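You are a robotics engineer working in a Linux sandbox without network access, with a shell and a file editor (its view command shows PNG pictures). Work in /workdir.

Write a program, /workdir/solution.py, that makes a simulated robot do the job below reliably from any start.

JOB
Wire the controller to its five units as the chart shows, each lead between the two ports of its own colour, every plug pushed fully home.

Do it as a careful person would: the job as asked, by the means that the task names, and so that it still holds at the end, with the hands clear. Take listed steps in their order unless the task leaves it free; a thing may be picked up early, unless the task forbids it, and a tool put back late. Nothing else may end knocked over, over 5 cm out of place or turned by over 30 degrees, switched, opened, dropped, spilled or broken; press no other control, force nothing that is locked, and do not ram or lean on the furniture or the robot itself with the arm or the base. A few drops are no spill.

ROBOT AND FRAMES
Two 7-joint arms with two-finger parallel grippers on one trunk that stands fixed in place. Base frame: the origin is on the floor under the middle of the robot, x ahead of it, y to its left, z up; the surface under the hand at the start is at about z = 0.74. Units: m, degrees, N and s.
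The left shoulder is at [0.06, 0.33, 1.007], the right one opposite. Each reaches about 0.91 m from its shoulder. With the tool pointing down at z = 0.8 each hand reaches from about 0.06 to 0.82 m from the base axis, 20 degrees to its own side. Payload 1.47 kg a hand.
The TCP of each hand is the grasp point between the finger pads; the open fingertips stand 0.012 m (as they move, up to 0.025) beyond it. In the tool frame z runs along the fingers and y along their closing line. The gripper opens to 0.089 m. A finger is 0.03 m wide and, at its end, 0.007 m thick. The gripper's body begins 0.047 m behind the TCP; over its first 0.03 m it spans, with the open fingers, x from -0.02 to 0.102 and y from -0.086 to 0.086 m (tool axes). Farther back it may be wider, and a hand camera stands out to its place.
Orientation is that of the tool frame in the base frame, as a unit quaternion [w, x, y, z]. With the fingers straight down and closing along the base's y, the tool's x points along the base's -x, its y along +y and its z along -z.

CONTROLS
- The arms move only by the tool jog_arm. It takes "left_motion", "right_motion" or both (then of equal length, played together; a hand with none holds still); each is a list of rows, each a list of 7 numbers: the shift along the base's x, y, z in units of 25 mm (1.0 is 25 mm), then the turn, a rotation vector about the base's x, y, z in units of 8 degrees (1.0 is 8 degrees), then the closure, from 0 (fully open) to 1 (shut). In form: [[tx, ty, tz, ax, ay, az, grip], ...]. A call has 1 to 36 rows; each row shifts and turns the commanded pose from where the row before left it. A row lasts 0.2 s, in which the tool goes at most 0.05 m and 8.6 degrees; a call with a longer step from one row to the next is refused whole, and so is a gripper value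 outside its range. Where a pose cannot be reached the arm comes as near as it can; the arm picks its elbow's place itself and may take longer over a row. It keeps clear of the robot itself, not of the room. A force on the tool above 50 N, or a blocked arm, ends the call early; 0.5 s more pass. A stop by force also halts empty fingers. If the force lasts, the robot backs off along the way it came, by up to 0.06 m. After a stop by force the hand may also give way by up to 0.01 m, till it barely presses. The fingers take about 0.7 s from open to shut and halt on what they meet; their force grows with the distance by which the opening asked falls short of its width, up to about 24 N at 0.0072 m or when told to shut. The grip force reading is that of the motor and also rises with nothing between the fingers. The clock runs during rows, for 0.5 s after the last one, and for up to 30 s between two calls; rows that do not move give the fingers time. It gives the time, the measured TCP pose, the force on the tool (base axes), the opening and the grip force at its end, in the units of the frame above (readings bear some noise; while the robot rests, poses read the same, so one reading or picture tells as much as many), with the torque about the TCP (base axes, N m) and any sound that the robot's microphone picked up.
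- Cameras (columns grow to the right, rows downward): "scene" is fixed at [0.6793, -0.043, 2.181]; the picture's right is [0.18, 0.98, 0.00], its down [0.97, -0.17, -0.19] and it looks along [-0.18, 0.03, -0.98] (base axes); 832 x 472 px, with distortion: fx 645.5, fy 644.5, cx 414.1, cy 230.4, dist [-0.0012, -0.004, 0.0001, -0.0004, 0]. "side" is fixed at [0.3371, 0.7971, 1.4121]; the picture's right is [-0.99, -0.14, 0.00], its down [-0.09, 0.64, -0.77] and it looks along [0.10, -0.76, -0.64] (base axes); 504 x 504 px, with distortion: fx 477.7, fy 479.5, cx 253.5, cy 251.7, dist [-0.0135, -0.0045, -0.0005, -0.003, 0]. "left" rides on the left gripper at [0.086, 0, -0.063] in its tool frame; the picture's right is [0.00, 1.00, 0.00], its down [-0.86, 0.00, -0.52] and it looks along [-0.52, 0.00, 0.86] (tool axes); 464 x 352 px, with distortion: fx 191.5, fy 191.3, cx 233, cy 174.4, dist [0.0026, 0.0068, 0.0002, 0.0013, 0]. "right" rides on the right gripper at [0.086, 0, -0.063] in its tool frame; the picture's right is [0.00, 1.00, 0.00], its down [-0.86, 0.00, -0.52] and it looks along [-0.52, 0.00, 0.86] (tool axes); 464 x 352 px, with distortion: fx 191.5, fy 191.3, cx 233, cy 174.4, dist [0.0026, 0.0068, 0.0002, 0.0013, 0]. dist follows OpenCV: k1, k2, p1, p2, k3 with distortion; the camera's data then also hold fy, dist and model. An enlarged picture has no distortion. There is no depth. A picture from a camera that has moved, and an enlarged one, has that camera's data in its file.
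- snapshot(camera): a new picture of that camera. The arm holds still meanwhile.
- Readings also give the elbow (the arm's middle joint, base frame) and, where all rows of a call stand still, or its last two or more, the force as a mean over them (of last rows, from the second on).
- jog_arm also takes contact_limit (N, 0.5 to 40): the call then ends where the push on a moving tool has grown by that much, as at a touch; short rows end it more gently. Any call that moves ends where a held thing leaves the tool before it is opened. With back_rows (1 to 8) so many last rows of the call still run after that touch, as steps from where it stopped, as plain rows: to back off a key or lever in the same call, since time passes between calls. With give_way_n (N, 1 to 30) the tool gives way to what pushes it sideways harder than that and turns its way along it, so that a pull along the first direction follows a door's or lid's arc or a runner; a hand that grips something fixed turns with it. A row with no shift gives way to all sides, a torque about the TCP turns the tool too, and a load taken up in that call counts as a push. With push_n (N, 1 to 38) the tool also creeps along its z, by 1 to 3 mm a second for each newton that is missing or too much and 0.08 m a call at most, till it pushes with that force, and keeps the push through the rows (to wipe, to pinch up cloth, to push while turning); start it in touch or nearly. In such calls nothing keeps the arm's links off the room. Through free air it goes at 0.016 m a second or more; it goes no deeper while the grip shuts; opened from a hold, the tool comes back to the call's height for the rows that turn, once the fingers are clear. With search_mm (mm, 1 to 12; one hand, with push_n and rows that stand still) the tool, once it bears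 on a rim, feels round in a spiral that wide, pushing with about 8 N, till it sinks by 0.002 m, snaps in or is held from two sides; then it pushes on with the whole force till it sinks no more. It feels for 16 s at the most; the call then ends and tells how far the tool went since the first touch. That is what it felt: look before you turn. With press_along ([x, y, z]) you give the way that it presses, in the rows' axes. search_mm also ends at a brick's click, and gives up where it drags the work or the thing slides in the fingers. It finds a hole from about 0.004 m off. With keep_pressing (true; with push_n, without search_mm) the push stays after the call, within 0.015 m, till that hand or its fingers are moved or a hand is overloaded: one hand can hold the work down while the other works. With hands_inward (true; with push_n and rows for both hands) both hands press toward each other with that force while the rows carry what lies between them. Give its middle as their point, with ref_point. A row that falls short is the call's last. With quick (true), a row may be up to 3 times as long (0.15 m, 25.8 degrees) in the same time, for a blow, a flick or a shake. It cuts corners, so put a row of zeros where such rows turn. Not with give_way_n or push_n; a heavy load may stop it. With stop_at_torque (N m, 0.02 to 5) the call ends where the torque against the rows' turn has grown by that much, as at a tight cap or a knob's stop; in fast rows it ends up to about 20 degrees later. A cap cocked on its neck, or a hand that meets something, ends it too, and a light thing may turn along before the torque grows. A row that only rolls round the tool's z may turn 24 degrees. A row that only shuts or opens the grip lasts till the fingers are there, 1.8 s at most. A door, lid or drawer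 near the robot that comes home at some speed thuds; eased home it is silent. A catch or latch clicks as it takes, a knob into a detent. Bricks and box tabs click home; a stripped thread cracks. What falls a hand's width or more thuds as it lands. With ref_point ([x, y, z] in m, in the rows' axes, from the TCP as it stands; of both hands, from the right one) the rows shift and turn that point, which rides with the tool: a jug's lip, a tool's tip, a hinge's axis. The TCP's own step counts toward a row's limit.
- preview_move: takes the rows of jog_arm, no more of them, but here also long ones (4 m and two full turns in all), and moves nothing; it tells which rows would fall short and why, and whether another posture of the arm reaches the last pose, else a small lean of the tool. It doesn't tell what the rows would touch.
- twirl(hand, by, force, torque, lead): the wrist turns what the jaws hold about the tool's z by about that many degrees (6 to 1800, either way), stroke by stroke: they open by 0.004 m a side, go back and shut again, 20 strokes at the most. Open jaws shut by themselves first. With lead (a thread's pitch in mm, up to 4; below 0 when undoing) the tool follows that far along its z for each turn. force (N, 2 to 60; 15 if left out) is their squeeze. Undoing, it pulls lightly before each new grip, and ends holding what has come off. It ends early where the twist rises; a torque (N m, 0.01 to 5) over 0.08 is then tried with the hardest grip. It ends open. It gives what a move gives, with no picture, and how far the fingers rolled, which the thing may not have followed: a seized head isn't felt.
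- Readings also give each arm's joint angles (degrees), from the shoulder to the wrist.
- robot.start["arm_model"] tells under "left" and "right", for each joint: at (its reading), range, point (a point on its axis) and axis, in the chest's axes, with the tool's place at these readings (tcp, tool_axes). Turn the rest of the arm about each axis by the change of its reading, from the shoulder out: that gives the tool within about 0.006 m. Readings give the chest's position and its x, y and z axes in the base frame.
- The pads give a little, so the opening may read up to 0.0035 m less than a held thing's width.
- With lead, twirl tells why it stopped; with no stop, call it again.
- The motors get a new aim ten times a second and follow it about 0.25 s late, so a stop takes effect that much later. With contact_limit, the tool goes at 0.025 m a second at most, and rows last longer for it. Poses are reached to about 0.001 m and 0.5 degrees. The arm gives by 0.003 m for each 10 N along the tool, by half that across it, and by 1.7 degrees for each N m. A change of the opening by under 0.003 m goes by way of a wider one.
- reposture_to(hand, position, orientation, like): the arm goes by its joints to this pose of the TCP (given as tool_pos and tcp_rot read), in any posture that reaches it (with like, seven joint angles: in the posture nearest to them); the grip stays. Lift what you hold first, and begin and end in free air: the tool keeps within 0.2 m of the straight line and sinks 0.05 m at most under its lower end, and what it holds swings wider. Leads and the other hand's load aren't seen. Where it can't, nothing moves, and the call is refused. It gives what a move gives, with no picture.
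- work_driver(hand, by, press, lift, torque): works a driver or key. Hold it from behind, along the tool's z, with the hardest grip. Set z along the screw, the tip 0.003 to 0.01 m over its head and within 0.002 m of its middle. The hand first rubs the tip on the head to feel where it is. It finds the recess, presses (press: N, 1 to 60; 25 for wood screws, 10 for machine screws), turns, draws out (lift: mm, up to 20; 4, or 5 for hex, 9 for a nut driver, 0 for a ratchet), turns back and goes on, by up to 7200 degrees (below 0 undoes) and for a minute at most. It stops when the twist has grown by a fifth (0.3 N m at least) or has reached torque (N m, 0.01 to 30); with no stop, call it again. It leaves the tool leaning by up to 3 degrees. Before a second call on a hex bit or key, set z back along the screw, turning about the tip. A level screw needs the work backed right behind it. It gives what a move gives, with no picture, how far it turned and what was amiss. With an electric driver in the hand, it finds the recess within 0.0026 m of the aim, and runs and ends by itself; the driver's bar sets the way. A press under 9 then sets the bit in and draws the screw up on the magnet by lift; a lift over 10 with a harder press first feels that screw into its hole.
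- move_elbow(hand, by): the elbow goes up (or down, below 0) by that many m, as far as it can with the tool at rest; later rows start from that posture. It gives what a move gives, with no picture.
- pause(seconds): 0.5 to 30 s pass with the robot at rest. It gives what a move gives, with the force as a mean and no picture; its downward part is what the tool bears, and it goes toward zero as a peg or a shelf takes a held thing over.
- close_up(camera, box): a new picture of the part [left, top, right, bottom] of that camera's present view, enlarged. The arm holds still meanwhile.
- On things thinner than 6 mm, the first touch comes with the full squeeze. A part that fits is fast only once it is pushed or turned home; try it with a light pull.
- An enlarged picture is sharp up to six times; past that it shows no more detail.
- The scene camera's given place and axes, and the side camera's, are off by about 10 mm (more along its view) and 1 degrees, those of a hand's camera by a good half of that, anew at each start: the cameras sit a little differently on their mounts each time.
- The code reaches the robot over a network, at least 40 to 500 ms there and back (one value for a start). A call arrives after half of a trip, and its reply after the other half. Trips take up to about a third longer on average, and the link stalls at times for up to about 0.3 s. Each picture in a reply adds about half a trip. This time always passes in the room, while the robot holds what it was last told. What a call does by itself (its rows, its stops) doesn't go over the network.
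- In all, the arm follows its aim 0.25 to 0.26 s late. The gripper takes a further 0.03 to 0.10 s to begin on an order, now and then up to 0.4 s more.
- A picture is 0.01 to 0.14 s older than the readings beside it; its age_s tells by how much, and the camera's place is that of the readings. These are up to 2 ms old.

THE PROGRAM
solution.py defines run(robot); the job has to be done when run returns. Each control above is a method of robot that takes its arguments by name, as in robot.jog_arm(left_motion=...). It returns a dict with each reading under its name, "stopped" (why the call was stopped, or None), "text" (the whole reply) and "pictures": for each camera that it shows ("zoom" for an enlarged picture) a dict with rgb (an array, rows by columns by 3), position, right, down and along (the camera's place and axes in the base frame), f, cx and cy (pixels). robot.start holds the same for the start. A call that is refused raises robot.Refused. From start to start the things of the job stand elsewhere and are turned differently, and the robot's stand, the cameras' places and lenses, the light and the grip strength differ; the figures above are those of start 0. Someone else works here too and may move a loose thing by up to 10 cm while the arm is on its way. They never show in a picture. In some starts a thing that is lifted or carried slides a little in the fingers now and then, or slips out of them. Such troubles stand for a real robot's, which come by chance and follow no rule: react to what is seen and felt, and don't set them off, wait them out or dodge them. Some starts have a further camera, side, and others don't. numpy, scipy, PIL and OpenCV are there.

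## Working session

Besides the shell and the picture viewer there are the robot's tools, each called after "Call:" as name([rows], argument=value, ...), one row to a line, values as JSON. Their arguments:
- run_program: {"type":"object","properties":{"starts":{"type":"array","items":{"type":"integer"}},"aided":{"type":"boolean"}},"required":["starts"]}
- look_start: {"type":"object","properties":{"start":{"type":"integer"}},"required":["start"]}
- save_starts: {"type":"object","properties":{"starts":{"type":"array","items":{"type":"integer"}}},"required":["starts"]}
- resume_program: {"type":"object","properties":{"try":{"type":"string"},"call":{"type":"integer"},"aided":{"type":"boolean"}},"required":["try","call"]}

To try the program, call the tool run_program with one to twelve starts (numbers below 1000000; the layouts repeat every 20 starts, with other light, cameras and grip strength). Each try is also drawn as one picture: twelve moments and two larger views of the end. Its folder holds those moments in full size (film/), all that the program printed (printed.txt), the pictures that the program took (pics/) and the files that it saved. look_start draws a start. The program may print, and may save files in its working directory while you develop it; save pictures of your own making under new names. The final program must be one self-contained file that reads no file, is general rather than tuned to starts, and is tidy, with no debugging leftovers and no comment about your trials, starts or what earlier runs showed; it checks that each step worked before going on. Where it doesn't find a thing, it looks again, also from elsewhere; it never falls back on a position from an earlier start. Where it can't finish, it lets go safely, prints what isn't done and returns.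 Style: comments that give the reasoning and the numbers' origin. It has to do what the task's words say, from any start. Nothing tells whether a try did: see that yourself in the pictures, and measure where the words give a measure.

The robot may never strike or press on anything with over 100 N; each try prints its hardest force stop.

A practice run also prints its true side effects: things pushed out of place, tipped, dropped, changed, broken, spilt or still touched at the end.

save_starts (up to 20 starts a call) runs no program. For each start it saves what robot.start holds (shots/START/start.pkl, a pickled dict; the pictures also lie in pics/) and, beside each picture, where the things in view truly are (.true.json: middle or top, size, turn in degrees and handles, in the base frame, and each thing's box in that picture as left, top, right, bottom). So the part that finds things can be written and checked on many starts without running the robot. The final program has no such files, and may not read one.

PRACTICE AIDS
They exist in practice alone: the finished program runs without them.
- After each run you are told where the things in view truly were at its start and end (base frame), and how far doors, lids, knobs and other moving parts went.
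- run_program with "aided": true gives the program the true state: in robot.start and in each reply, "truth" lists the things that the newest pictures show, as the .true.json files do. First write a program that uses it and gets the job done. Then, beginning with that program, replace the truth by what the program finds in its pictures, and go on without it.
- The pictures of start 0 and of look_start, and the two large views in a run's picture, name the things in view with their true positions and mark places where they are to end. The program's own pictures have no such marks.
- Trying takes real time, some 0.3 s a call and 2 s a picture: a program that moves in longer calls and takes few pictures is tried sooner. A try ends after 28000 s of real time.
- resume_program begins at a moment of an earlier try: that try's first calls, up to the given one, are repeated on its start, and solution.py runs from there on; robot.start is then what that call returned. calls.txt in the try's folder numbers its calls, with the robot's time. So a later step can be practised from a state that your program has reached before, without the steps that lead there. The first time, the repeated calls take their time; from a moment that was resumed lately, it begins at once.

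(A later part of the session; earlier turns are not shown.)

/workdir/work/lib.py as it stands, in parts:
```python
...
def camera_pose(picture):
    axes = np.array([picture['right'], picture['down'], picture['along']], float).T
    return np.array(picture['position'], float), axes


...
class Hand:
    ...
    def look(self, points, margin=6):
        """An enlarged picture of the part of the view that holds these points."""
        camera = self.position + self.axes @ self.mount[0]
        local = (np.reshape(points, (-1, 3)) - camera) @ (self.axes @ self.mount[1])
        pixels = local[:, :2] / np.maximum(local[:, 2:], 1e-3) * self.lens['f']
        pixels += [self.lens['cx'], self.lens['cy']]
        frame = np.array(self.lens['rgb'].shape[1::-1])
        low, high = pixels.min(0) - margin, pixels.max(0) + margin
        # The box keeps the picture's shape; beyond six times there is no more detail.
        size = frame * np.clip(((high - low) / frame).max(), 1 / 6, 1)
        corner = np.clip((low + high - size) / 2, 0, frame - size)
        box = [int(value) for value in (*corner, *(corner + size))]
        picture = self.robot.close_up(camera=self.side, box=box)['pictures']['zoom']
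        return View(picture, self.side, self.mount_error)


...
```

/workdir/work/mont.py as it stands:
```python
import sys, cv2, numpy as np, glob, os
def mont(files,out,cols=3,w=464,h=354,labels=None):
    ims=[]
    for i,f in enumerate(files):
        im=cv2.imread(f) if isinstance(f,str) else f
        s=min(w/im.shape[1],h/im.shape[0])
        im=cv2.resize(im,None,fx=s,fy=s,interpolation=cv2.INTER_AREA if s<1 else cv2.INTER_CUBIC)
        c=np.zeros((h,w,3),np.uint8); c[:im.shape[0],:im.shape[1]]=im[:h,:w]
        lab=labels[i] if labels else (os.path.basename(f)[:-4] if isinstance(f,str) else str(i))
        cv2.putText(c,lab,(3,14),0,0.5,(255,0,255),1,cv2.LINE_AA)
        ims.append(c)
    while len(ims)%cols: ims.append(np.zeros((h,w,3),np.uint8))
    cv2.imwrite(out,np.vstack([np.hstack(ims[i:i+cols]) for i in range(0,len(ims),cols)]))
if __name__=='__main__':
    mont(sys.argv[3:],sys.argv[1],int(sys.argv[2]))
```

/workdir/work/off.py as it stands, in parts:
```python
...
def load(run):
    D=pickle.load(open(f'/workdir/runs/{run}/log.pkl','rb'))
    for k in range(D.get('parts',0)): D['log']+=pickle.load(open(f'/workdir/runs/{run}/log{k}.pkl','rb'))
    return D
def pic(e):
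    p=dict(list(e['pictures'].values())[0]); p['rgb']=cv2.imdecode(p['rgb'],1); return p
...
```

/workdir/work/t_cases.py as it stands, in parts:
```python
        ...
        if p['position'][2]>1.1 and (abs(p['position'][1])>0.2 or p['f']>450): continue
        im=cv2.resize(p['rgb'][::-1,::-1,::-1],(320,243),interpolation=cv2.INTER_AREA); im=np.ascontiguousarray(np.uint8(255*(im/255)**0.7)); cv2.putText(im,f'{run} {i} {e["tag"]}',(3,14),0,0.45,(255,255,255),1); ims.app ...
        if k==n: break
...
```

Call:
run_program(starts=[59,52,207,113,69,70,71,74,75,77], aided=true)

```text
start 59: the program ran to its end; ended at 2120 s after 1019 calls; force stops 1, the hardest at 58 N; side effects: none; picture: runs/025_start59/film.png
truly, at the start (base frame, m): red lead middle [0.319, 0.153, 0.743]; red plug middle [0.464, 0.14, 0.748], turned -116.0 degrees; red plug middle [0.419, 0.047, 0.748], turned -116.0 degrees; blue lead middle [0.324, -0.123, 0.743]; blue plug middle [0.444, -0.052, 0.746], turned -81.0 degrees; blue plug middle [0.459, -0.155, 0.746], turned -81.0 degrees; yellow lead middle [0.412, 0.385, 0.743]; yellow plug middle [0.538, 0.441, 0.747], turned -89.0 degrees; yellow plug middle [0.541, 0.337, 0.747], turned -89.0 degrees; green lead middle [0.309, -0.316, 0.742]; green plug middle [0.404, -0.217, 0.746], turned -66.0 degrees; green plug middle [0.445, -0.313, 0.746], turned -66.0 degrees; grey lead middle [0.44, 0.092, 0.749]; grey plug middle [0.559, 0.142, 0.746], turned -86.0 degrees; grey plug middle [0.566, 0.038, 0.746], turned -86.0 degrees
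truly, at the end (base frame, m): red lead middle [0.482, 0.243, 0.763]; red plug middle [0.606, 0.365, 0.782], turned -89.0 degrees; red plug middle [0.606, 0.136, 0.782], turned -90.0 degrees; blue lead middle [0.477, 0.188, 0.764]; blue plug middle [0.598, 0.255, 0.782], turned -90.0 degrees; blue plug middle [0.598, 0.088, 0.782], turned -90.0 degrees; yellow lead middle [0.449, -0.103, 0.753]; yellow plug middle [0.492, 0.041, 0.75], turned 85.0 degrees; yellow plug middle [0.598, -0.175, 0.782], turned -90.0 degrees; green lead middle [0.486, -0.135, 0.759]; green plug middle [0.596, -0.008, 0.782], turned -90.0 degrees; green plug middle [0.596, -0.26, 0.782], turned -90.0 degrees; grey lead middle [0.494, -0.196, 0.764]; grey plug middle [0.596, -0.056, 0.782], turned -90.0 degrees; grey plug middle [0.596, -0.345, 0.782], turned -90.0 degrees
12 Not done. These leads are not fully plugged in: yellow.

start 52: the program ran to its end; ended at 1410 s after 696 calls; force stops 0; side effects: none; picture: runs/025_start52/film.png
truly, at the start (base frame, m): red lead middle [0.338, 0.057, 0.743]; red plug middle [0.476, 0.105, 0.748], turned -92.0 degrees; red plug middle [0.473, 0.001, 0.748], turned -92.0 degrees; blue lead middle [0.353, -0.3, 0.743]; blue plug middle [0.477, -0.238, 0.746], turned -85.0 degrees; blue plug middle [0.485, -0.342, 0.746], turned -85.0 degrees; yellow lead middle [0.397, 0.303, 0.743]; yellow plug middle [0.533, 0.329, 0.747], turned -101.0 degrees; yellow plug middle [0.513, 0.227, 0.747], turned -101.0 degrees; green lead middle [0.254, -0.429, 0.742]; green plug middle [0.386, -0.392, 0.746], turned -96.0 degrees; green plug middle [0.374, -0.495, 0.746], turned -96.0 degrees; grey lead middle [0.346, -0.168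, 0.743]; grey plug middle [0.457, -0.089, 0.746], turned -77.0 degrees; grey plug middle [0.481, -0.19, 0.746], turned -77.0 degrees
truly, at the end (base frame, m): red lead middle [0.432, 0.1, 0.759]; red plug middle [0.556, 0.215, 0.782], turned -90.0 degrees; red plug middle [0.556, -0.014, 0.782], turned -90.0 degrees; blue lead middle [0.425, 0.023, 0.76]; blue plug middle [0.548, 0.105, 0.782], turned -90.0 degrees; blue plug middle [0.548, -0.062, 0.782], turned -90.0 degrees; yellow lead middle [0.43, -0.217, 0.759]; yellow plug middle [0.548, -0.11, 0.782], turned -90.0 degrees; yellow plug middle [0.548, -0.325, 0.782], turned -90.0 degrees; green lead middle [0.436, -0.284, 0.761]; green plug middle [0.546, -0.158, 0.782], turned -90.0 degrees; green plug middle [0.546, -0.41, 0.782], turned -90.0 degrees; grey lead middle [0.443, -0.35, 0.762]; grey plug middle [0.546, -0.206, 0.782], turned -90.0 degrees; grey plug middle [0.546, -0.495, 0.781], turned -90.0 degrees
6 All five leads are plugged in.

start 207: the program ran to its end; ended at 1447 s after 753 calls; force stops 0; side effects: none; picture: runs/025_start207/film.png
truly, at the start (base frame, m): red lead middle [0.304, 0.179, 0.743]; red plug middle [0.45, 0.184, 0.748], turned -109.0 degrees; red plug middle [0.416, 0.086, 0.748], turned -109.0 degrees; blue lead middle [0.31, -0.19, 0.743]; blue plug middle [0.445, -0.152, 0.746], turned -97.0 degrees; blue plug middle [0.427, -0.272, 0.746], turned -100.0 degrees; yellow lead middle [0.309, 0.328, 0.743]; yellow plug middle [0.444, 0.358, 0.747], turned -100.0 degrees; yellow plug middle [0.426, 0.255, 0.747], turned -100.0 degrees; green lead middle [0.321, -0.31, 0.744]; green plug middle [0.414, -0.208, 0.746], turned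 -68.0 degrees; green plug middle [0.459, -0.313, 0.746], turned -70.0 degrees; grey lead middle [0.382, -0.029, 0.743]; grey plug middle [0.502, 0.036, 0.746], turned -84.0 degrees; grey plug middle [0.513, -0.068, 0.746], turned -84.0 degrees
truly, at the end (base frame, m): red lead middle [0.432, 0.201, 0.759]; red plug middle [0.556, 0.315, 0.782], turned -90.0 degrees; red plug middle [0.556, 0.086, 0.782], turned -90.0 degrees; blue lead middle [0.425, 0.119, 0.76]; blue plug middle [0.548, 0.205, 0.782], turned -90.0 degrees; blue plug middle [0.548, 0.038, 0.782], turned -90.0 degrees; yellow lead middle [0.43, -0.118, 0.76]; yellow plug middle [0.548, -0.01, 0.782], turned -90.0 degrees; yellow plug middle [0.548, -0.225, 0.782], turned -90.0 degrees; green lead middle [0.436, -0.184, 0.76]; green plug middle [0.546, -0.058, 0.782], turned -90.0 degrees; green plug middle [0.546, -0.31, 0.782], turned -90.0 degrees; grey lead middle [0.444, -0.25, 0.76]; grey plug middle [0.546, -0.106, 0.782], turned -90.0 degrees; grey plug middle [0.546, -0.395, 0.782], turned -90.0 degrees
6 All five leads are plugged in.

start 113: the program ran to its end; ended at 1577 s after 884 calls; force stops 0; side effects: none; picture: runs/025_start113/film.png
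truly, at the start (base frame, m): red lead middle [0.381, 0.244, 0.744]; red plug middle [0.531, 0.222, 0.748], turned -115.0 degrees; red plug middle [0.471, 0.136, 0.748], turned -119.0 degrees; blue lead middle [0.388, -0.1, 0.743]; blue plug middle [0.526, -0.126, 0.747], turned -118.0 degrees; blue plug middle [0.468, -0.212, 0.746], turned -123.0 degrees; yellow lead middle [0.383, 0.3, 0.744]; yellow plug middle [0.482, 0.396, 0.747], turned -68.0 degrees; yellow plug middle [0.521, 0.298, 0.747], turned -69.0 degrees; green lead middle [0.409, -0.459, 0.743]; green plug middle [0.5, -0.357, 0.746], turned -64.0 degrees; green plug middle [0.545, -0.451, 0.746], turned -64.0 degrees; grey lead middle [0.408, -0.068, 0.744]; grey plug middle [0.476, 0.053, 0.746], turned -51.0 degrees; grey plug middle [0.536, -0.03, 0.746], turned -53.0 degrees
truly, at the end (base frame, m): red lead middle [0.481, 0.202, 0.761]; red plug middle [0.606, 0.315, 0.782], turned -90.0 degrees; red plug middle [0.606, 0.086, 0.782], turned -90.0 degrees; blue lead middle [0.475, 0.122, 0.76]; blue plug middle [0.598, 0.205, 0.782], turned -90.0 degrees; blue plug middle [0.598, 0.038, 0.782], turned -90.0 degrees; yellow lead middle [0.48, -0.117, 0.759]; yellow plug middle [0.598, -0.01, 0.782], turned -90.0 degrees; yellow plug middle [0.598, -0.225, 0.782], turned -90.0 degrees; green lead middle [0.485, -0.185, 0.761]; green plug middle [0.596, -0.058, 0.782], turned -90.0 degrees; green plug middle [0.596, -0.31, 0.782], turned -90.0 degrees; grey lead middle [0.493, -0.25, 0.763]; grey plug middle [0.596, -0.106, 0.782], turned -90.0 degrees; grey plug middle [0.596, -0.395, 0.782], turned -90.0 degrees
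7 All five leads are plugged in.

start 69: the program ran to its end; ended at 2105 s after 1062 calls; force stops 2, the hardest at 80 N; side effects: none; picture: runs/025_start69/film.png
truly, at the start (base frame, m): red lead middle [0.34, 0.149, 0.743]; red plug middle [0.483, 0.178, 0.748], turned -100.0 degrees; red plug middle [0.466, 0.075, 0.748], turned -99.0 degrees; blue lead middle [0.325, -0.184, 0.743]; blue plug middle [0.459, -0.146, 0.746], turned -96.0 degrees; blue plug middle [0.448, -0.25, 0.746], turned -96.0 degrees; yellow lead middle [0.37, 0.238, 0.744]; yellow plug middle [0.46, 0.343, 0.747], turned -62.0 degrees; yellow plug middle [0.508, 0.251, 0.747], turned -63.0 degrees; green lead middle [0.352, -0.342, 0.743]; green plug middle [0.482, -0.298, 0.746], turned -94.0 degrees; green plug middle [0.475, -0.402, 0.746], turned -94.0 degrees; grey lead middle [0.316, 0.002, 0.743]; grey plug middle [0.452, 0.005, 0.746], turned -111.0 degrees; grey plug middle [0.415, -0.092, 0.746], turned -111.0 degrees
truly, at the end (base frame, m): red lead middle [0.433, 0.192, 0.758]; red plug middle [0.556, 0.315, 0.782], turned -90.0 degrees; red plug middle [0.556, 0.086, 0.782], turned -90.0 degrees; blue lead middle [0.423, 0.18, 0.759]; blue plug middle [0.548, 0.205, 0.782], turned -90.0 degrees; blue plug middle [0.531, 0.208, 0.746], turned 65.0 degrees; yellow lead middle [0.345, 0.083, 0.746]; yellow plug middle [0.45, 0.027, 0.749], turned -108.0 degrees; yellow plug middle [0.42, -0.017, 0.747], turned -114.0 degrees; green lead middle [0.436, -0.184, 0.76]; green plug middle [0.546, -0.058, 0.782], turned -89.0 degrees; green plug middle [0.546, -0.31, 0.782], turned -90.0 degrees; grey lead middle [0.443, -0.25, 0.763];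 grey plug middle [0.546, -0.106, 0.782], turned -90.0 degrees; grey plug middle [0.546, -0.395, 0.782], turned -90.0 degrees
11 Not done. These leads are not fully plugged in: blue, yellow.

start 70: the program ran to its end; ended at 1706 s after 834 calls; force stops 0; side effects: none; picture: runs/025_start70/film.png
truly, at the start (base frame, m): red lead middle [0.396, 0.001, 0.743]; red plug middle [0.534, 0.052, 0.748], turned -91.0 degrees; red plug middle [0.53, -0.052, 0.748], turned -90.0 degrees; blue lead middle [0.295, -0.059, 0.742]; blue plug middle [0.435, -0.075, 0.747], turned -117.0 degrees; blue plug middle [0.381, -0.166, 0.746], turned -121.0 degrees; yellow lead middle [0.327, 0.259, 0.743]; yellow plug middle [0.458, 0.302, 0.747], turned -94.0 degrees; yellow plug middle [0.45, 0.198, 0.747], turned -94.0 degrees; green lead middle [0.396, -0.327, 0.743]; green plug middle [0.522, -0.275, 0.746], turned -90.0 degrees; green plug middle [0.522, -0.379, 0.746], turned -90.0 degrees; grey lead middle [0.405, 0.014, 0.743]; grey plug middle [0.503, 0.091, 0.746], turned -79.0 degrees; grey plug middle [0.553, -0.005, 0.746], turned -82.0 degrees
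truly, at the end (base frame, m): red lead middle [0.482, 0.15, 0.759]; red plug middle [0.606, 0.265, 0.782], turned -90.0 degrees; red plug middle [0.606, 0.036, 0.782], turned -90.0 degrees; blue lead middle [0.475, 0.072, 0.76]; blue plug middle [0.598, 0.155, 0.782], turned -90.0 degrees; blue plug middle [0.598, -0.012, 0.782], turned -90.0 degrees; yellow lead middle [0.48, -0.167, 0.76]; yellow plug middle [0.598, -0.06, 0.782], turned -90.0 degrees; yellow plug middle [0.598, -0.275, 0.782], turned -90.0 degrees; green lead middle [0.486, -0.234, 0.759]; green plug middle [0.596, -0.108, 0.782], turned -90.0 degrees; green plug middle [0.596, -0.36, 0.782], turned -90.0 degrees; grey lead middle [0.493, -0.299, 0.763]; grey plug middle [0.596, -0.156, 0.782], turned -90.0 degrees; grey plug middle [0.596, -0.445, 0.782], turned -90.0 degrees
7 All five leads are plugged in.

start 71: the program ran to its end; ended at 2036 s after 1000 calls; force stops 0; side effects: none; picture: runs/025_start71/film.png
truly, at the start (base frame, m): red lead middle [0.331, -0.021, 0.743]; red plug middle [0.467, 0.033, 0.748], turned -89.0 degrees; red plug middle [0.468, -0.071, 0.748], turned -89.0 degrees; blue lead middle [0.327, -0.235, 0.744]; blue plug middle [0.452, -0.173, 0.746], turned -85.0 degrees; blue plug middle [0.459, -0.277, 0.746], turned -85.0 degrees; yellow lead middle [0.442, 0.359, 0.743]; yellow plug middle [0.579, 0.343, 0.747], turned -119.0 degrees; yellow plug middle [0.529, 0.252, 0.747], turned -119.0 degrees; green lead middle [0.359, -0.37, 0.743]; green plug middle [0.492, -0.337, 0.746], turned -99.0 degrees; green plug middle [0.477, -0.44, 0.746], turned -99.0 degrees; grey lead middle [0.388, -0.184, 0.743]; grey plug middle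 [0.51, -0.122, 0.746], turned -85.0 degrees; grey plug middle [0.518, -0.226, 0.746], turned -85.0 degrees
truly, at the end (base frame, m): red lead middle [0.503, 0.118, 0.772]; red plug middle [0.606, 0.265, 0.782], turned -89.0 degrees; red plug middle [0.606, 0.036, 0.782], turned -90.0 degrees; blue lead middle [0.556, 0.015, 0.8]; blue plug middle [0.598, 0.155, 0.782], turned -90.0 degrees; blue plug middle [0.598, -0.012, 0.782], turned -89.0 degrees; yellow lead middle [0.481, -0.173, 0.759]; yellow plug middle [0.598, -0.06, 0.782], turned -90.0 degrees; yellow plug middle [0.598, -0.275, 0.782], turned -90.0 degrees; green lead middle [0.423, -0.395, 0.752]; green plug middle [0.391, -0.268, 0.746], turned -30.0 degrees; green plug middle [0.596, -0.36, 0.782], turned -90.0 degrees; grey lead middle [0.494, -0.3, 0.762]; grey plug middle [0.596, -0.156, 0.782], turned -90.0 degrees; grey plug middle [0.596, -0.445, 0.782], turned -90.0 degrees
16 Not done. These leads are not fully plugged in: green.

start 74: the program ran to its end; ended at 1734 s after 962 calls; force stops 0; side effects: none; picture: runs/025_start74/film.png
truly, at the start (base frame, m): red lead middle [0.304, 0.157, 0.745]; red plug middle [0.413, 0.256, 0.748], turned -73.0 degrees; red plug middle [0.445, 0.162, 0.748], turned -64.0 degrees; blue lead middle [0.344, -0.194, 0.743]; blue plug middle [0.447, -0.102, 0.746], turned -70.0 degrees; blue plug middle [0.483, -0.2, 0.746], turned -69.0 degrees; yellow lead middle [0.323, 0.261, 0.743]; yellow plug middle [0.451, 0.313, 0.747], turned -90.0 degrees; yellow plug middle [0.45, 0.208, 0.747], turned -85.0 degrees; green lead middle [0.309, -0.324, 0.743]; green plug middle [0.398, -0.218, 0.747], turned -63.0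 degrees; green plug middle [0.445, -0.314, 0.746], turned -63.0 degrees; grey lead middle [0.366, 0.048, 0.744]; grey plug middle [0.502, 0.063, 0.746], turned -104.0 degrees; grey plug middle [0.473, -0.037, 0.746], turned -107.0 degrees
truly, at the end (base frame, m): red lead middle [0.432, 0.249, 0.759]; red plug middle [0.556, 0.365, 0.782], turned -90.0 degrees; red plug middle [0.556, 0.136, 0.782], turned -90.0 degrees; blue lead middle [0.425, 0.172, 0.76]; blue plug middle [0.548, 0.255, 0.782], turned -90.0 degrees; blue plug middle [0.548, 0.088, 0.782], turned -90.0 degrees; yellow lead middle [0.43, -0.067, 0.76]; yellow plug middle [0.548, 0.04, 0.782], turned -90.0 degrees; yellow plug middle [0.548, -0.175, 0.782], turned -90.0 degrees; green lead middle [0.436, -0.134, 0.76]; green plug middle [0.546, -0.008, 0.782], turned -90.0 degrees; green plug middle [0.546, -0.26, 0.782], turned -90.0 degrees; grey lead middle [0.444, -0.2, 0.76]; grey plug middle [0.546, -0.056, 0.782], turned -90.0 degrees; grey plug middle [0.546, -0.345, 0.782], turned -90.0 degrees
8 All five leads are plugged in.

start 75: the program ran to its end; ended at 1563 s after 783 calls; force stops 0; side effects: none; picture: runs/025_start75/film.png
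truly, at the start (base frame, m): red lead middle [0.356, 0.089, 0.743]; red plug middle [0.456, 0.195, 0.748], turned -64.0 degrees; red plug middle [0.501, 0.102, 0.748], turned -64.0 degrees; blue lead middle [0.325, -0.146, 0.743]; blue plug middle [0.458, -0.109, 0.746], turned -103.0 degrees; blue plug middle [0.447, -0.214, 0.747], turned -95.0 degrees; yellow lead middle [0.39, 0.418, 0.743]; yellow plug middle [0.526, 0.395, 0.747], turned -122.0 degrees; yellow plug middle [0.471, 0.306, 0.747], turned -122.0 degrees; green lead middle [0.426, -0.237, 0.743]; green plug middle [0.561, -0.26, 0.746], turned -122.0 degrees; green plug middle [0.506, -0.348, 0.746], turned -122.0 degrees; grey lead middle [0.429, -0.082, 0.743]; grey plug middle [0.565, -0.074, 0.746], turned -108.0 degrees; grey plug middle [0.531, -0.172, 0.746], turned -108.0 degrees
truly, at the end (base frame, m): red lead middle [0.482, 0.2, 0.758]; red plug middle [0.606, 0.315, 0.782], turned -89.0 degrees; red plug middle [0.606, 0.086, 0.782], turned -90.0 degrees; blue lead middle [0.475, 0.12, 0.76]; blue plug middle [0.598, 0.205, 0.782], turned -90.0 degrees; blue plug middle [0.598, 0.038, 0.782], turned -90.0 degrees; yellow lead middle [0.48, -0.116, 0.76]; yellow plug middle [0.598, -0.01, 0.782], turned -90.0 degrees; yellow plug middle [0.598, -0.225, 0.782], turned -90.0 degrees; green lead middle [0.486, -0.184, 0.759]; green plug middle [0.596, -0.058, 0.782], turned -90.0 degrees; green plug middle [0.596, -0.31, 0.782], turned -90.0 degrees; grey lead middle [0.493, -0.25, 0.763]; grey plug middle [0.596, -0.106, 0.782], turned -90.0 degrees; grey plug middle [0.596, -0.395, 0.782], turned -90.0 degrees
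6 All five leads are plugged in.

start 77: the program ran to its end; ended at 1463 s after 828 calls; force stops 0; side effects: none; picture: runs/025_start77/film.png
truly, at the start (base frame, m): red lead middle [0.408, 0.23, 0.745]; red plug middle [0.55, 0.271, 0.748], turned -90.0 degrees; red plug middle [0.538, 0.166, 0.748], turned -96.0 degrees; blue lead middle [0.474, -0.005, 0.743]; blue plug middle [0.612, 0.005, 0.746], turned -108.0 degrees; blue plug middle [0.58, -0.094, 0.746], turned -108.0 degrees; yellow lead middle [0.394, 0.233, 0.743]; yellow plug middle [0.507, 0.309, 0.747], turned -76.0 degrees; yellow plug middle [0.531, 0.21, 0.747], turned -88.0 degrees; green lead middle [0.384, -0.293, 0.743]; green plug middle [0.516, -0.257, 0.746], turned -97.0 degrees; green plug middle [0.503, -0.36, 0.746], turned -97.0 degrees; grey lead middle [0.418, 0.097, 0.744]; grey plug middle [0.564, 0.095, 0.746], turned -112.0 degrees; grey plug middle [0.503, 0.0, 0.746], turned -109.0 degrees
truly, at the end (base frame, m): red lead middle [0.531, 0.251, 0.761]; red plug middle [0.656, 0.365, 0.782], turned -90.0 degrees; red plug middle [0.656, 0.136, 0.782], turned -90.0 degrees; blue lead middle [0.525, 0.173, 0.76]; blue plug middle [0.648, 0.255, 0.782], turned -90.0 degrees; blue plug middle [0.648, 0.088, 0.782], turned -90.0 degrees; yellow lead middle [0.53, -0.066, 0.76]; yellow plug middle [0.648, 0.04, 0.782], turned -90.0 degrees; yellow plug middle [0.648, -0.175, 0.782], turned -90.0 degrees; green lead middle [0.536, -0.135, 0.759]; green plug middle [0.646, -0.008, 0.782], turned -90.0 degrees; green plug middle [0.646, -0.26, 0.782], turned -90.0 degrees; grey lead middle [0.544, -0.198, 0.761]; grey plug middle [0.646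, -0.056, 0.782], turned -90.0 degrees; grey plug middle [0.646, -0.345, 0.782], turned -90.0 degrees
6 All five leads are plugged in.
```

```bash
cd /workdir; grep -h -c . runs/025_*/dev.txt | tr '\n' ' '; grep "STOPPED" runs/025_*/dev.txt | cut -c6-260; for s in 69 59; do echo == $s; grep "STEP\|TROUBLE in [mgcp]\|TOWED\|BAIT\|POP\|STOPPED\|UNHOOK" runs/025_start$s/dev.txt | cut -c1-130 | tail -48; done
```

```text
210 177 171 254 258 193 272 215 179 189 025_start59/dev.txt:[661 t=1395.0] STOPPED look_over stopped in row 3 (left hand): the force on the tool passed its limit at 58 N (the readings are from after the stop); the commanded pose is now the measured one
025_start69/dev.txt:[218 t=421.7] STOPPED plug_in stopped in row 10 (left hand): it sank and bears again, or is held from two sides; the commanded pose is now the measured one
025_start69/dev.txt:[226 t=451.4] STOPPED plug_in stopped in row 10 (left hand): it sank and bears again, or is held from two sides; the commanded pose is now the measured one
025_start69/dev.txt:[621 t=1249.7] STOPPED look_over stopped in row 4 (left hand): the force on the tool passed its limit at 80 N (the readings are from after the stop); the commanded pose is now the measured one
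025_start69/dev.txt:[622 t=1251.1] STOPPED look_over stopped (left hand): the force on the tool passed its limit at 69 N (the readings are from after the stop); the commanded pose is now the measured one
025_start70/dev.txt:[595 t=1240.1] STOPPED plug_in stopped in row 10 (right hand): it sank and bears again, or is held from two sides; the commanded pose is now the measured one
025_start71/dev.txt:[186 t=383.5] STOPPED plug_in stopped in row 10 (left hand): it sank and bears again, or is held from two sides; the commanded pose is now the measured one
025_start71/dev.txt:[350 t=736.0] STOPPED carry stopped in row 3 (left hand): the arm was blocked; the commanded pose is now the measured one
025_start71/dev.txt:[372 t=778.1] STOPPED carry stopped in row 5 (right hand): the held thing left the tool; the commanded pose is now the measured one
025_start71/dev.txt:[665 t=1388.5] STOPPED lay_down stopped in row 4 (right hand): the held thing left the tool; the commanded pose is now the measured one
025_start74/dev.txt:[773 t=1416.2] STOPPED plug_in stopped in row 10 (left hand): it sank and bears again, or is held from two sides; the commanded pose is now the measured one
== 69
[313 t=626.9] STEP blue ('right', '(-0.137,0.109,-7)', '(0.055,0.100,24)')
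[315 t=635.8] TROUBLE in grip fake
[328 t=659.9] TOWED [ 0.4089 -0.1426  0.7465] -7 [-0.0496  0.006   0.    ] [ 0.3584 -0.1355  0.8701]
[333 t=666.1] STEP blue ('right', '(-0.131,0.160,-8)', '(0.055,0.100,24)')
[354 t=710.3] STEP blue ('right', '(-0.235,0.118,-34)', '(-0.045,0.090,0)')
[375 t=752.3] STEP blue ('left', '(0.054,0.101,27)', '(0.215,0.019,0P)')
[402 t=805.0] STEP blue ('right', '(-0.042,0.083,-40)', '(0.048,0.019,0P)')
[430 t=860.0] STEP grey ('right', '(-0.083,0.151,-21)', '(-0.190,0.270,-18)')
[449 t=898.4] STEP grey ('right', '(0.009,0.114,4)', '(-0.086,0.270,-0)')
[469 t=937.8] STEP yellow ('left', '(0.378,0.101,7)', '(0.255,0.090,-13)')
[472 t=948.2] TROUBLE in grip fake
[483 t=970.0] TOWED [0.4168 0.3618 0.7469] 8 [-0.0495 -0.007   0.    ] [0.3685 0.3554 0.8725]
[488 t=975.9] STEP yellow ('left', '(0.370,0.149,9)', '(0.255,0.090,-13)')
[508 t=1015.2] STEP yellow ('left', '(0.481,0.102,27)', '(0.330,0.190,0)')
[528 t=1055.9] STEP yellow ('left', '(0.253,0.095,-4)', '(0.042,0.210,-23)')
[548 t=1097.7] STEP yellow ('left', '(0.335,0.180,37)', '(0.167,0.090,4)')
[567 t=1138.9] STEP yellow ('right', '(0.044,0.209,-37)', '(-0.070,0.130,-15)')
[586 t=1177.0] STEP yellow ('right', '(-0.070,0.130,-29)', '(-0.095,0.130,-19)')
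[607 t=1215.6] STEP yellow ('left', '(0.164,0.089,12)', '(0.000,0.019,0P)')
[610 t=1225.8] TROUBLE in grip fake
[621 t=1247.6] TOWED [0.4295 0.1438 0.747 ] 14 [-0.05    0.0005  0.    ] [0.3855 0.1466 0.8703]
[621 t=1249.7] STOPPED look_over stopped in row 4 (left hand): the force on the tool passed its limit at 80 N (the readings are fr
[622 t=1251.1] STOPPED look_over stopped (left hand): the force on the tool passed its limit at 69 N (the readings are from after 
[622 t=1251.1] POP look_over
[628 t=1256.7] STEP yellow ('left', '(0.178,0.006,128)', '(0.000,0.019,0P)')
[638 t=1281.7] TROUBLE in grip the hand could not get down to the yellow plug
[645 t=1298.2] TOWED [0.49   0.1248 0.746 ] 10 [-0.0493 -0.0086  0.    ] [0.4908 0.1216 0.8699]
[699 t=1382.6] STEP yellow ('left', '(0.179,0.007,127)', '(0.055,0.130,0)')
[709 t=1411.9] TROUBLE in grip the hand could not get down to the yellow plug
[722 t=1438.2] TOWED [0.4687 0.1236 0.746 ] 4 [-0.0499 -0.0034  0.    ] [0.4303 0.1218 0.8686]
[729 t=1444.0] STEP yellow ('left', '(0.180,0.007,126)', '(0.067,0.130,3)')
[739 t=1473.6] TROUBLE in grip the hand could not get down to the yellow plug
[746 t=1490.2] TOWED [0.5025 0.1177 0.746 ] 5 [-0.0498 -0.0046  0.    ] [0.5034 0.1191 0.8707]
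[754 t=1496.2] UNHOOK None
[754 t=1496.2] STEP yellow ('left', '(-0.096,0.092,-70)', '(0.317,0.170,5)')
[775 t=1546.7] STEP yellow ('left', '(0.320,0.173,11)', '(-0.033,0.130,-24)')
[797 t=1591.5] STEP yellow ('left', '(0.255,0.043,4)', '(0.055,0.130,0)')
[819 t=1633.9] STEP green ('right', '(-0.289,0.084,-3)', '(-0.220,0.130,5)')
[821 t=1647.4] TROUBLE in grip fake
[833 t=1670.5] TOWED [ 0.4338 -0.296   0.7465] -4 [-0.0499  0.0034  0.    ] [ 0.3844 -0.2928  0.8695]
[840 t=1675.9] STEP green ('right', '(-0.287,0.133,-4)', '(-0.220,0.130,5)')
[859 t=1716.9] STEP green ('right', '(-0.393,0.090,-5)', '(-0.300,0.019,0P)')
[882 t=1763.1] STEP green ('right', '(-0.221,0.129,19)', '(-0.048,0.019,0P)')
[884 t=1763.1] BAIT grey -0.154 0.18
[928 t=1851.9] STEP grey ('right', '(-0.153,0.180,-36)', '(-0.096,0.019,0P)')
[940 t=1883.2] TOWED [ 0.3458 -0.1359  0.746 ] -39 [-0.0297  0.0402  0.    ] [ 0.315  -0.0952  0.8695]
[948 t=1891.6] STEP grey ('right', '(-0.116,0.212,-41)', '(-0.096,0.019,0P)')
[975 t=1946.2] STEP grey ('right', '(-0.198,0.270,-80)', '(-0.385,0.018,0P)')
== 59
[245 t=491.8] STEP grey ('right', '(0.064,0.073,30)', '(-0.170,0.100,-21)')
[269 t=540.8] STEP grey ('left', '(0.103,0.055,18)', '(-0.096,0.019,0P)')
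[292 t=599.1] STEP grey ('right', '(-0.169,0.100,-28)', '(-0.385,0.018,-0P)')
[295 t=599.1] BAIT red -0.123 0.12
[337 t=697.3] STEP yellow ('left', '(0.400,0.079,3)', '(0.454,0.100,2)')
[355 t=740.4] STEP yellow ('left', '(0.297,0.076,-1)', '(0.350,0.100,0)')
[357 t=750.2] TROUBLE in grip fake
[367 t=771.5] TOWED [0.4912 0.3392 0.7469] -2 [-0.05   0.002  0.   ] [0.4415 0.3408 0.8701]
[373 t=777.5] STEP yellow ('left', '(0.300,0.125,-2)', '(0.350,0.100,0)')
[393 t=819.2] STEP red ('right', '(-0.149,0.110,-8)', '(-0.070,0.240,-1)')
[412 t=864.8] STEP red ('left', '(0.058,0.150,27)', '(0.167,0.130,19)')
[433 t=904.9] STEP red ('left', '(-0.094,0.206,-18)', '(0.067,0.130,0)')
[452 t=947.2] STEP red ('left', '(0.164,0.135,18)', '(0.325,0.019,-0P)')
[477 t=998.5] STEP red ('left', '(0.070,0.121,-47)', '(0.096,0.019,0P)')
[488 t=1023.3] TROUBLE in plug_in the red plug sits too badly in the fingers
[503 t=1050.9] STEP red ('right', '(0.070,0.121,-52)', '(0.042,0.120,-25)')
[506 t=1062.4] TROUBLE in grip fake
[516 t=1083.5] TOWED [0.4652 0.1489 0.7479] -55 [-0.029   0.0407  0.    ] [0.4378 0.189  0.8703]
[521 t=1090.8] STEP red ('left', '(0.110,0.150,-53)', '(0.096,0.019,0P)')
[545 t=1145.5] STEP blue ('left', '(-0.046,0.134,-48)', '(0.130,0.230,20)')
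[564 t=1184.4] STEP blue ('right', '(-0.132,0.281,-63)', '(0.048,0.019,0P)')
[588 t=1239.6] STEP blue ('left', '(0.147,0.222,59)', '(0.215,0.019,-0P)')
[612 t=1288.8] STEP yellow ('left', '(0.349,0.099,2)', '(0.155,0.080,-25)')
[630 t=1325.1] STEP yellow ('left', '(0.449,0.096,42)', '(0.230,0.260,8)')
[648 t=1364.7] STEP yellow ('left', '(0.156,0.090,-3)', '(0.017,0.160,-17)')
[650 t=1371.2] TROUBLE in grip fake
[661 t=1393.5] TOWED [0.4769 0.1987 0.7469] 5 [-0.0492  0.0087  0.    ] [0.4369 0.2075 0.8708]
[661 t=1395.0] STOPPED look_over stopped in row 3 (left hand): the force on the tool passed its limit at 58 N (the readings are fr
[667 t=1400.8] STEP yellow ('left', '(0.267,0.263,133)', '(0.017,0.130,-18)')
[686 t=1444.6] STEP yellow ('left', '(0.219,0.129,77)', '(-0.058,0.190,0)')
[696 t=1472.2] TOWED [0.4746 0.2137 0.7468] 75 [-0.0128 -0.0483  0.    ] [0.4616 0.1654 0.8706]
[701 t=1479.1] STEP yellow ('left', '(0.171,0.138,71)', '(-0.058,0.190,0)')
[720 t=1519.4] STEP yellow ('right', '(-0.058,0.190,1)', '(-0.215,0.019,-0P)')
[744 t=1567.7] STEP yellow ('right', '(-0.199,0.202,-81)', '(-0.000,0.019,0P)')
[760 t=1605.3] TROUBLE in plug_in the yellow plug sits too badly in the fingers
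[775 t=1634.8] STEP yellow ('right', '(-0.200,0.206,-86)', '(-0.008,0.130,14)')
[795 t=1679.0] STEP yellow ('left', '(-0.009,0.118,87)', '(-0.000,0.019,0P)')
[804 t=1700.5] TROUBLE in plug_in the yellow plug lay on its side
[818 t=1724.4] STEP yellow ('right', '(-0.013,0.117,88)', '(-0.000,0.019,0P)')
[821 t=1734.9] TROUBLE in grip fake
[831 t=1757.8] TOWED [ 0.468  -0.0221  0.7466] -5 [-0.0498  0.0042  0.    ] [ 0.4189 -0.0169  0.8696]
[836 t=1764.2] STEP yellow ('left', '(-0.015,0.149,82)', '(-0.000,0.019,0P)')
[844 t=1784.5] TROUBLE in plug_in the yellow plug lay on its side
[858 t=1807.4] STEP yellow ('right', '(-0.020,0.147,88)', '(-0.000,0.019,0P)')
[865 t=1826.8] TROUBLE in plug_in the yellow plug lay on its side
[879 t=1849.7] STEP yellow ('left', '(-0.025,0.146,82)', '(0.005,0.130,16)')
[896 t=1886.0] STEP yellow ('left', '(0.006,0.124,82)', '(-0.020,0.140,13)')
[914 t=1924.1] STEP yellow ('right', '(-0.022,0.126,79)', '(0.005,0.130,16)')
```

```bash
cd /workdir/work && cat > t_dump.py <<'E'
from off import *
D=load(sys.argv[1]); a,b=int(sys.argv[2]),int(sys.argv[3])
for i,e in enumerate(D['log'][a:b],a):
    if e['call']!='jog_arm': print(i,e['call'],e['tag']); continue
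    s='left' if 'left_motion' in e['kw'] else 'right'; m=e['kw'][s+'_motion']
    print(i,e['tag'],s[0],np.array(e[s+'_tool_pos']),np.array(e[s+'_ft_force']),np.array(e[s+'_moment']),e[s+'_width'],len(m),round(m[0][6],2),e['kw'].get('contact_limit'),str(e.get('stopped'))[:70],e.get('heard'))
E
python3 t_dump.py 025_start69 607 626; python3 t_dump.py 025_start59 648 666; cat > t_show.py <<'E'
from off import *
ims=[]
for spec in sys.argv[1:]:
    run,a,b,mode=spec.split(':'); D=load(run)
    for i,e in enumerate(D['log'][int(a):int(b)],int(a)):
        if e['call']!='close_up': continue
        p=pic(e); y,z=p['position'][1:]; hi=z>1.1
        if hi and p['f']>450: continue
        k='N' if not hi else 'L' if y>0.2 else 'R' if y<-0.2 else 'M'
        if k not in mode: continue
        im=cv2.resize(p['rgb'][::-1,::-1,::-1],(400,304),interpolation=cv2.INTER_AREA); im=np.ascontiguousarray(np.uint8(255*(im/255)**0.7)); cv2.putText(im,f'{run} {i} {e["tag"]}',(3,14),0,0.45,(255,255,255),1); ims.append(im)
ims=ims[:20]
while len(ims)%4: ims.append(ims[0]*0)
cv2.imwrite('m.png',np.vstack([np.hstack(ims[k:k+4]) for k in range(0,len(ims),4)]))
E
python3 t_show.py 025_start69:602:632:LMN 025_start59:643:670:LMN
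```

```text
607 wire r [ 0.452 -0.312  1.095] [0.2 0.8 0.4] [0.02 0.   0.03] 0.0887 9 0.0 None None None
608 take l [0.473 0.157 0.873] [-0.5  0.1  0.1] [ 0.01 -0.04 -0.02] 0.062 8 0.3 None None None
609 close_up take
610 release l [0.473 0.157 0.873] [-0.7  0.1  0.2] [-0.03 -0.03  0.01] 0.062 2 0.3 None None None
611 tow l [0.429 0.144 0.869] [ 0.1 -0.5 -0.7] [-0.02 -0.01  0.  ] 0.062 3 0.3 None None None
612 tow l [0.429 0.144 0.87 ] [ 0.5 -0.7 -0.7] [-0.03  0.    0.01] 0.0281 2 0.69 None None None
613 tow l [0.43  0.142 0.786] [0.9 0.7 0. ] [ 0.   -0.01  0.02] 0.0281 6 0.69 6 None None
614 tow l [0.43  0.143 0.766] [ 0.5  0.5 -0.2] [-0.02  0.01 -0.02] 0.0281 6 0.69 6 None None
615 tow l [0.43  0.144 0.766] [ 0.5 -0.1 -0.2] [ 0.03 -0.01  0.  ] 0.0281 2 0.69 None None None
616 tow l [0.43  0.144 0.766] [-0.5  0.4  0.6] [ 0.04 -0.01 -0.01] 0.0028 2 1.0 None None None
617 tow l [0.43  0.145 0.768] [-0.3 -0.7  0.1] [ 0.   -0.04 -0.04] 0.0028 2 1.0 None None None
618 tow l [0.382 0.145 0.769] [ 3.9 -0.5  1.4] [ 0.   -0.08  0.06] 0.0028 14 1.0 5 None None
619 release l [0.381 0.146 0.768] [3.4 1.7 0.6] [ 0.03 -0.04  0.03] 0.0253 2 0.72 None None None
620 release l [0.386 0.147 0.87 ] [15.1  1.6 -8.1] [ 0.16 -0.46  0.17] 0.0246 7 0.72 None None None
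621 look_over l [0.414 0.179 0.928] [ 13.7  -8.2 -13.6] [-0.57 -0.43 -0.25] 0.0759 8 0.0 None stopped in row 4 (left hand): the force on the tool passed its limit a None
622 reposture_to look_over
623 look_over l [0.455 0.289 1.1  ] [ 0.2  0.9 -0.7] [-0.01  0.03 -0.01] 0.0888 6 0.0 None None None
624 close_up look_over
625 close_up look_over
648 take l [0.524 0.199 0.873] [0.  0.5 0.3] [-0.01  0.01  0.02] 0.0614 9 0.3 None None None
649 close_up take
650 release l [0.524 0.199 0.873] [-0.4  0.2 -0.2] [ 0.07 -0.01 -0.02] 0.0614 2 0.3 None None None
651 tow l [0.477 0.199 0.869] [0.7 0.1 0.4] [-0.01  0.    0.  ] 0.0614 3 0.3 None None None
652 tow l [0.477 0.198 0.87 ] [-1.4 -0.1  0. ] [ 0.02 -0.04  0.02] 0.0275 2 0.69 None None None
653 tow l [0.477 0.2   0.787] [-0.9  0.1  0.4] [ 0.   -0.01 -0.01] 0.0275 6 0.69 6 None None
654 tow l [0.477 0.198 0.766] [-0.3 -0.3 -0.9] [0.01 0.01 0.03] 0.0275 7 0.69 6 None None
655 tow l [0.477 0.199 0.766] [-0.7  0.1 -1.6] [0.01 0.01 0.04] 0.0275 2 0.69 None None None
656 tow l [0.476 0.199 0.766] [ 0.1  0.1 -0.4] [-0.04 -0.02 -0.03] 0.0027 2 1.0 None None None
657 tow l [0.477 0.199 0.769] [-0.5  0.5 -0.1] [0.03 0.   0.01] 0.0027 2 1.0 None None None
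658 tow l [0.432 0.206 0.771] [ 0.5 -0.1  0.2] [-0.02  0.   -0.02] 0.0027 14 1.0 5 stopped in row 14 (left hand): the force on the tool changed by as muc None
659 release l [0.433 0.206 0.771] [0.8 1.2 0.9] [ 0.02 -0.04 -0.01] 0.0247 2 0.72 None None None
660 release l [0.437 0.207 0.871] [14.  -0.8 -7. ] [ 0.09 -0.39  0.14] 0.0247 7 0.72 None None None
661 look_over l [0.462 0.231 0.914] [ 9.4 -5.1 -7.2] [-0.42 -0.3  -0.24] 0.0744 8 0.0 None stopped in row 3 (left hand): the force on the tool passed its limit a None
662 reposture_to look_over
663 close_up look_over
664 close_up look_over
665 look_over l [0.479 0.039 1.099] [ 0.3 -0.5  0.7] [-0.03  0.04 -0.02] 0.0888 9 0.0 None None None
```

View /workdir/work/m.png

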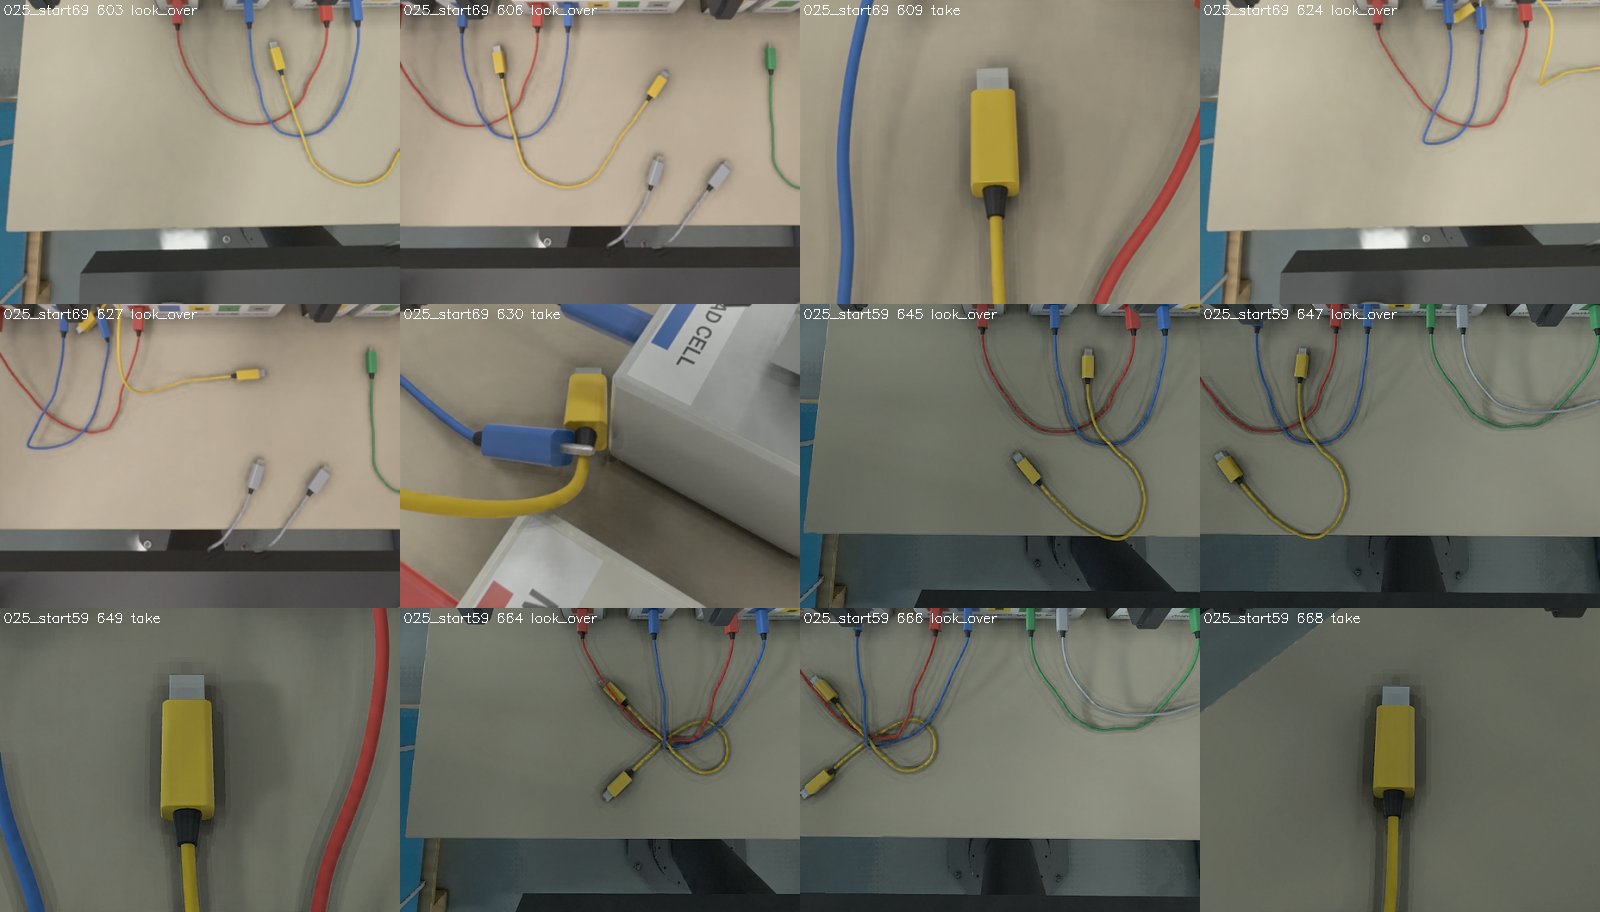

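```bash
cd /workdir && grep "STEP\|TROUBLE in [mgcp]\|TOWED\|BAIT\|POP\|STOPPED\|UNHOOK" runs/025_start71/dev.txt | cut -c1-120 | sed -n 5,62p; cd work; python3 t_show.py 025_start71:225:400:MN
```

```text
[145 t=281.9] STEP red ('left', '(0.168,0.128,5)', '(0.325,0.019,0P)')
[146 t=281.9] BAIT yellow 0.267 0.18
[186 t=383.5] STOPPED plug_in stopped in row 10 (left hand): it sank and bears again, or is held from two sides; the com
[199 t=401.2] STEP blue ('right', '(-0.113,0.166,4)', '(0.067,0.140,23)')
[217 t=445.2] STEP blue ('right', '(-0.212,0.162,-20)', '(-0.008,0.130,0)')
[219 t=453.8] TROUBLE in grip fake
[226 t=468.4] TOWED [ 0.4089 -0.2524  0.7465] -29 [-0.0486  0.0117  0.    ] [ 0.4092 -0.2531  0.87  ]
[234 t=484.3] STEP blue ('right', '(-0.213,0.162,-20)', '(-0.008,0.130,0)')
[252 t=519.1] STEP blue ('left', '(0.065,0.141,20)', '(0.215,0.019,-0P)')
[277 t=571.2] STEP blue ('right', '(-0.010,0.115,-40)', '(0.048,0.019,0P)')
[277 t=571.2] BAIT grey 0.05 0.09
[321 t=663.5] STEP grey ('right', '(0.081,0.076,10)', '(-0.086,0.270,7)')
[332 t=697.2] TROUBLE in carry a plug slipped out of the fingers
[339 t=706.9] STEP grey ('left', '(0.084,0.071,17)', '(0.005,0.130,3)')
[350 t=736.0] STOPPED carry stopped in row 3 (left hand): the arm was blocked; the commanded pose is now the measured on
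[351 t=736.0] TROUBLE in carry the left hand was stopped: stopped in row 3 (left hand): the arm was blocked; the command
[364 t=754.3] STEP grey ('right', '(0.085,0.074,20)', '(-0.086,0.270,7)')
[372 t=778.1] STOPPED carry stopped in row 5 (right hand): the held thing left the tool; the commanded pose is now the m
[373 t=778.1] TROUBLE in carry the right hand was stopped: stopped in row 5 (right hand): the held thing left the tool; 
[380 t=787.3] STEP grey ('right', '(-0.158,0.095,-29)', '(-0.158,0.130,-17)')
[399 t=824.0] STEP grey ('left', '(0.089,0.074,22)', '(0.005,0.130,2)')
[410 t=854.1] TOWED [ 0.4244 -0.011   0.746 ] 15 [-0.0484 -0.0127  0.    ] [ 0.3762 -0.0237  0.8702]
[415 t=860.5] STEP grey ('right', '(0.072,0.119,18)', '(-0.086,0.270,1)')
[427 t=889.1] TOWED [ 0.4152 -0.0109  0.746 ] 20 [-0.009  -0.0492  0.    ] [ 0.4067 -0.0601  0.871 ]
[432 t=895.6] STEP grey ('right', '(0.065,0.143,30)', '(-0.086,0.270,1)')
[442 t=922.2] TOWED [ 0.4163 -0.0245  0.746 ] 26 [-0.016  -0.0474  0.    ] [ 0.4006 -0.0709  0.87  ]
[447 t=928.8] STEP grey ('right', '(0.053,0.171,39)', '(-0.086,0.270,1)')
[457 t=956.0] TOWED [ 0.4054 -0.0346  0.746 ] 35 [-0.0323 -0.0382  0.    ] [ 0.3735 -0.0721  0.8708]
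[462 t=962.3] STEP grey ('right', '(-0.158,0.130,-10)', '(-0.220,0.270,-16)')
[464 t=970.8] TROUBLE in grip fake
[475 t=992.7] TOWED [ 0.4375 -0.21    0.746 ] -7 [-0.0497  0.0057  0.    ] [ 0.3884 -0.2049  0.8696]
[480 t=998.8] STEP grey ('right', '(-0.151,0.179,-6)', '(-0.220,0.270,-16)')
[498 t=1036.2] STEP grey ('right', '(0.015,0.203,30)', '(-0.116,0.270,0)')
[517 t=1073.8] STEP yellow ('left', '(0.452,0.101,13)', '(0.355,0.130,0)')
[536 t=1113.3] STEP yellow ('left', '(0.264,0.175,-29)', '(0.092,0.270,-25)')
[557 t=1155.4] STEP yellow ('left', '(0.346,0.135,21)', '(0.167,0.080,9)')
[576 t=1196.1] STEP yellow ('right', '(0.088,0.267,-64)', '(-0.083,0.130,-17)')
[595 t=1236.6] STEP yellow ('left', '(0.163,0.081,10)', '(-0.000,0.019,0P)')
[598 t=1246.3] TROUBLE in grip fake
[608 t=1267.0] TOWED [0.487  0.0931 0.747 ] 14 [-0.0254 -0.0431  0.    ] [0.4601 0.0498 0.8694]
[613 t=1272.9] STEP yellow ('right', '(0.109,0.103,3)', '(-0.000,0.019,0P)')
[624 t=1304.1] TROUBLE in carry a plug slipped out of the fingers
[624 t=1304.1] TROUBLE in plug_in a plug slipped out of the fingers
[635 t=1319.1] STEP yellow ('right', '(0.042,0.081,-14)', '(-0.000,0.019,0P)')
[645 t=1345.8] TOWED [0.3839 0.0284 0.746 ] -14 [-0.0481 -0.0137  0.    ] [0.3355 0.0137 0.8702]
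[650 t=1352.6] STEP yellow ('right', '(-0.069,0.145,-24)', '(-0.215,0.019,0P)')
[662 t=1378.3] TROUBLE in plug_in the yellow plug sits too badly in the fingers
[665 t=1388.5] STOPPED lay_down stopped in row 4 (right hand): the held thing left the tool; the commanded pose is now t
[678 t=1404.1] STEP green ('right', '(-0.381,0.139,-9)', '(-0.520,0.100,-16)')
[696 t=1446.0] STEP green ('right', '(-0.282,0.120,26)', '(-0.416,0.100,0)')
[716 t=1484.1] STEP grey ('right', '(-0.110,0.297,-10)', '(-0.295,0.130,-2)')
[736 t=1526.7] STEP grey ('right', '(-0.323,0.218,-25)', '(-0.385,0.018,0P)')
[760 t=1574.4] STEP grey ('right', '(-0.283,0.114,19)', '(-0.096,0.019,0P)')
[762 t=1582.2] TROUBLE in grip fake
[773 t=1604.0] TOWED [ 0.4551 -0.3552  0.746 ] 14 [-0.0486 -0.0118  0.    ] [ 0.4071 -0.3673  0.8707]
[781 t=1618.0] STEP yellow ('right', '(-0.041,0.093,23)', '(-0.215,0.019,0P)')
[803 t=1660.7] STEP yellow ('right', '(0.032,0.121,55)', '(-0.000,0.019,0P)')
[829 t=1713.5] STEP grey ('right', '(-0.287,0.159,30)', '(-0.096,0.019,0P)')
```

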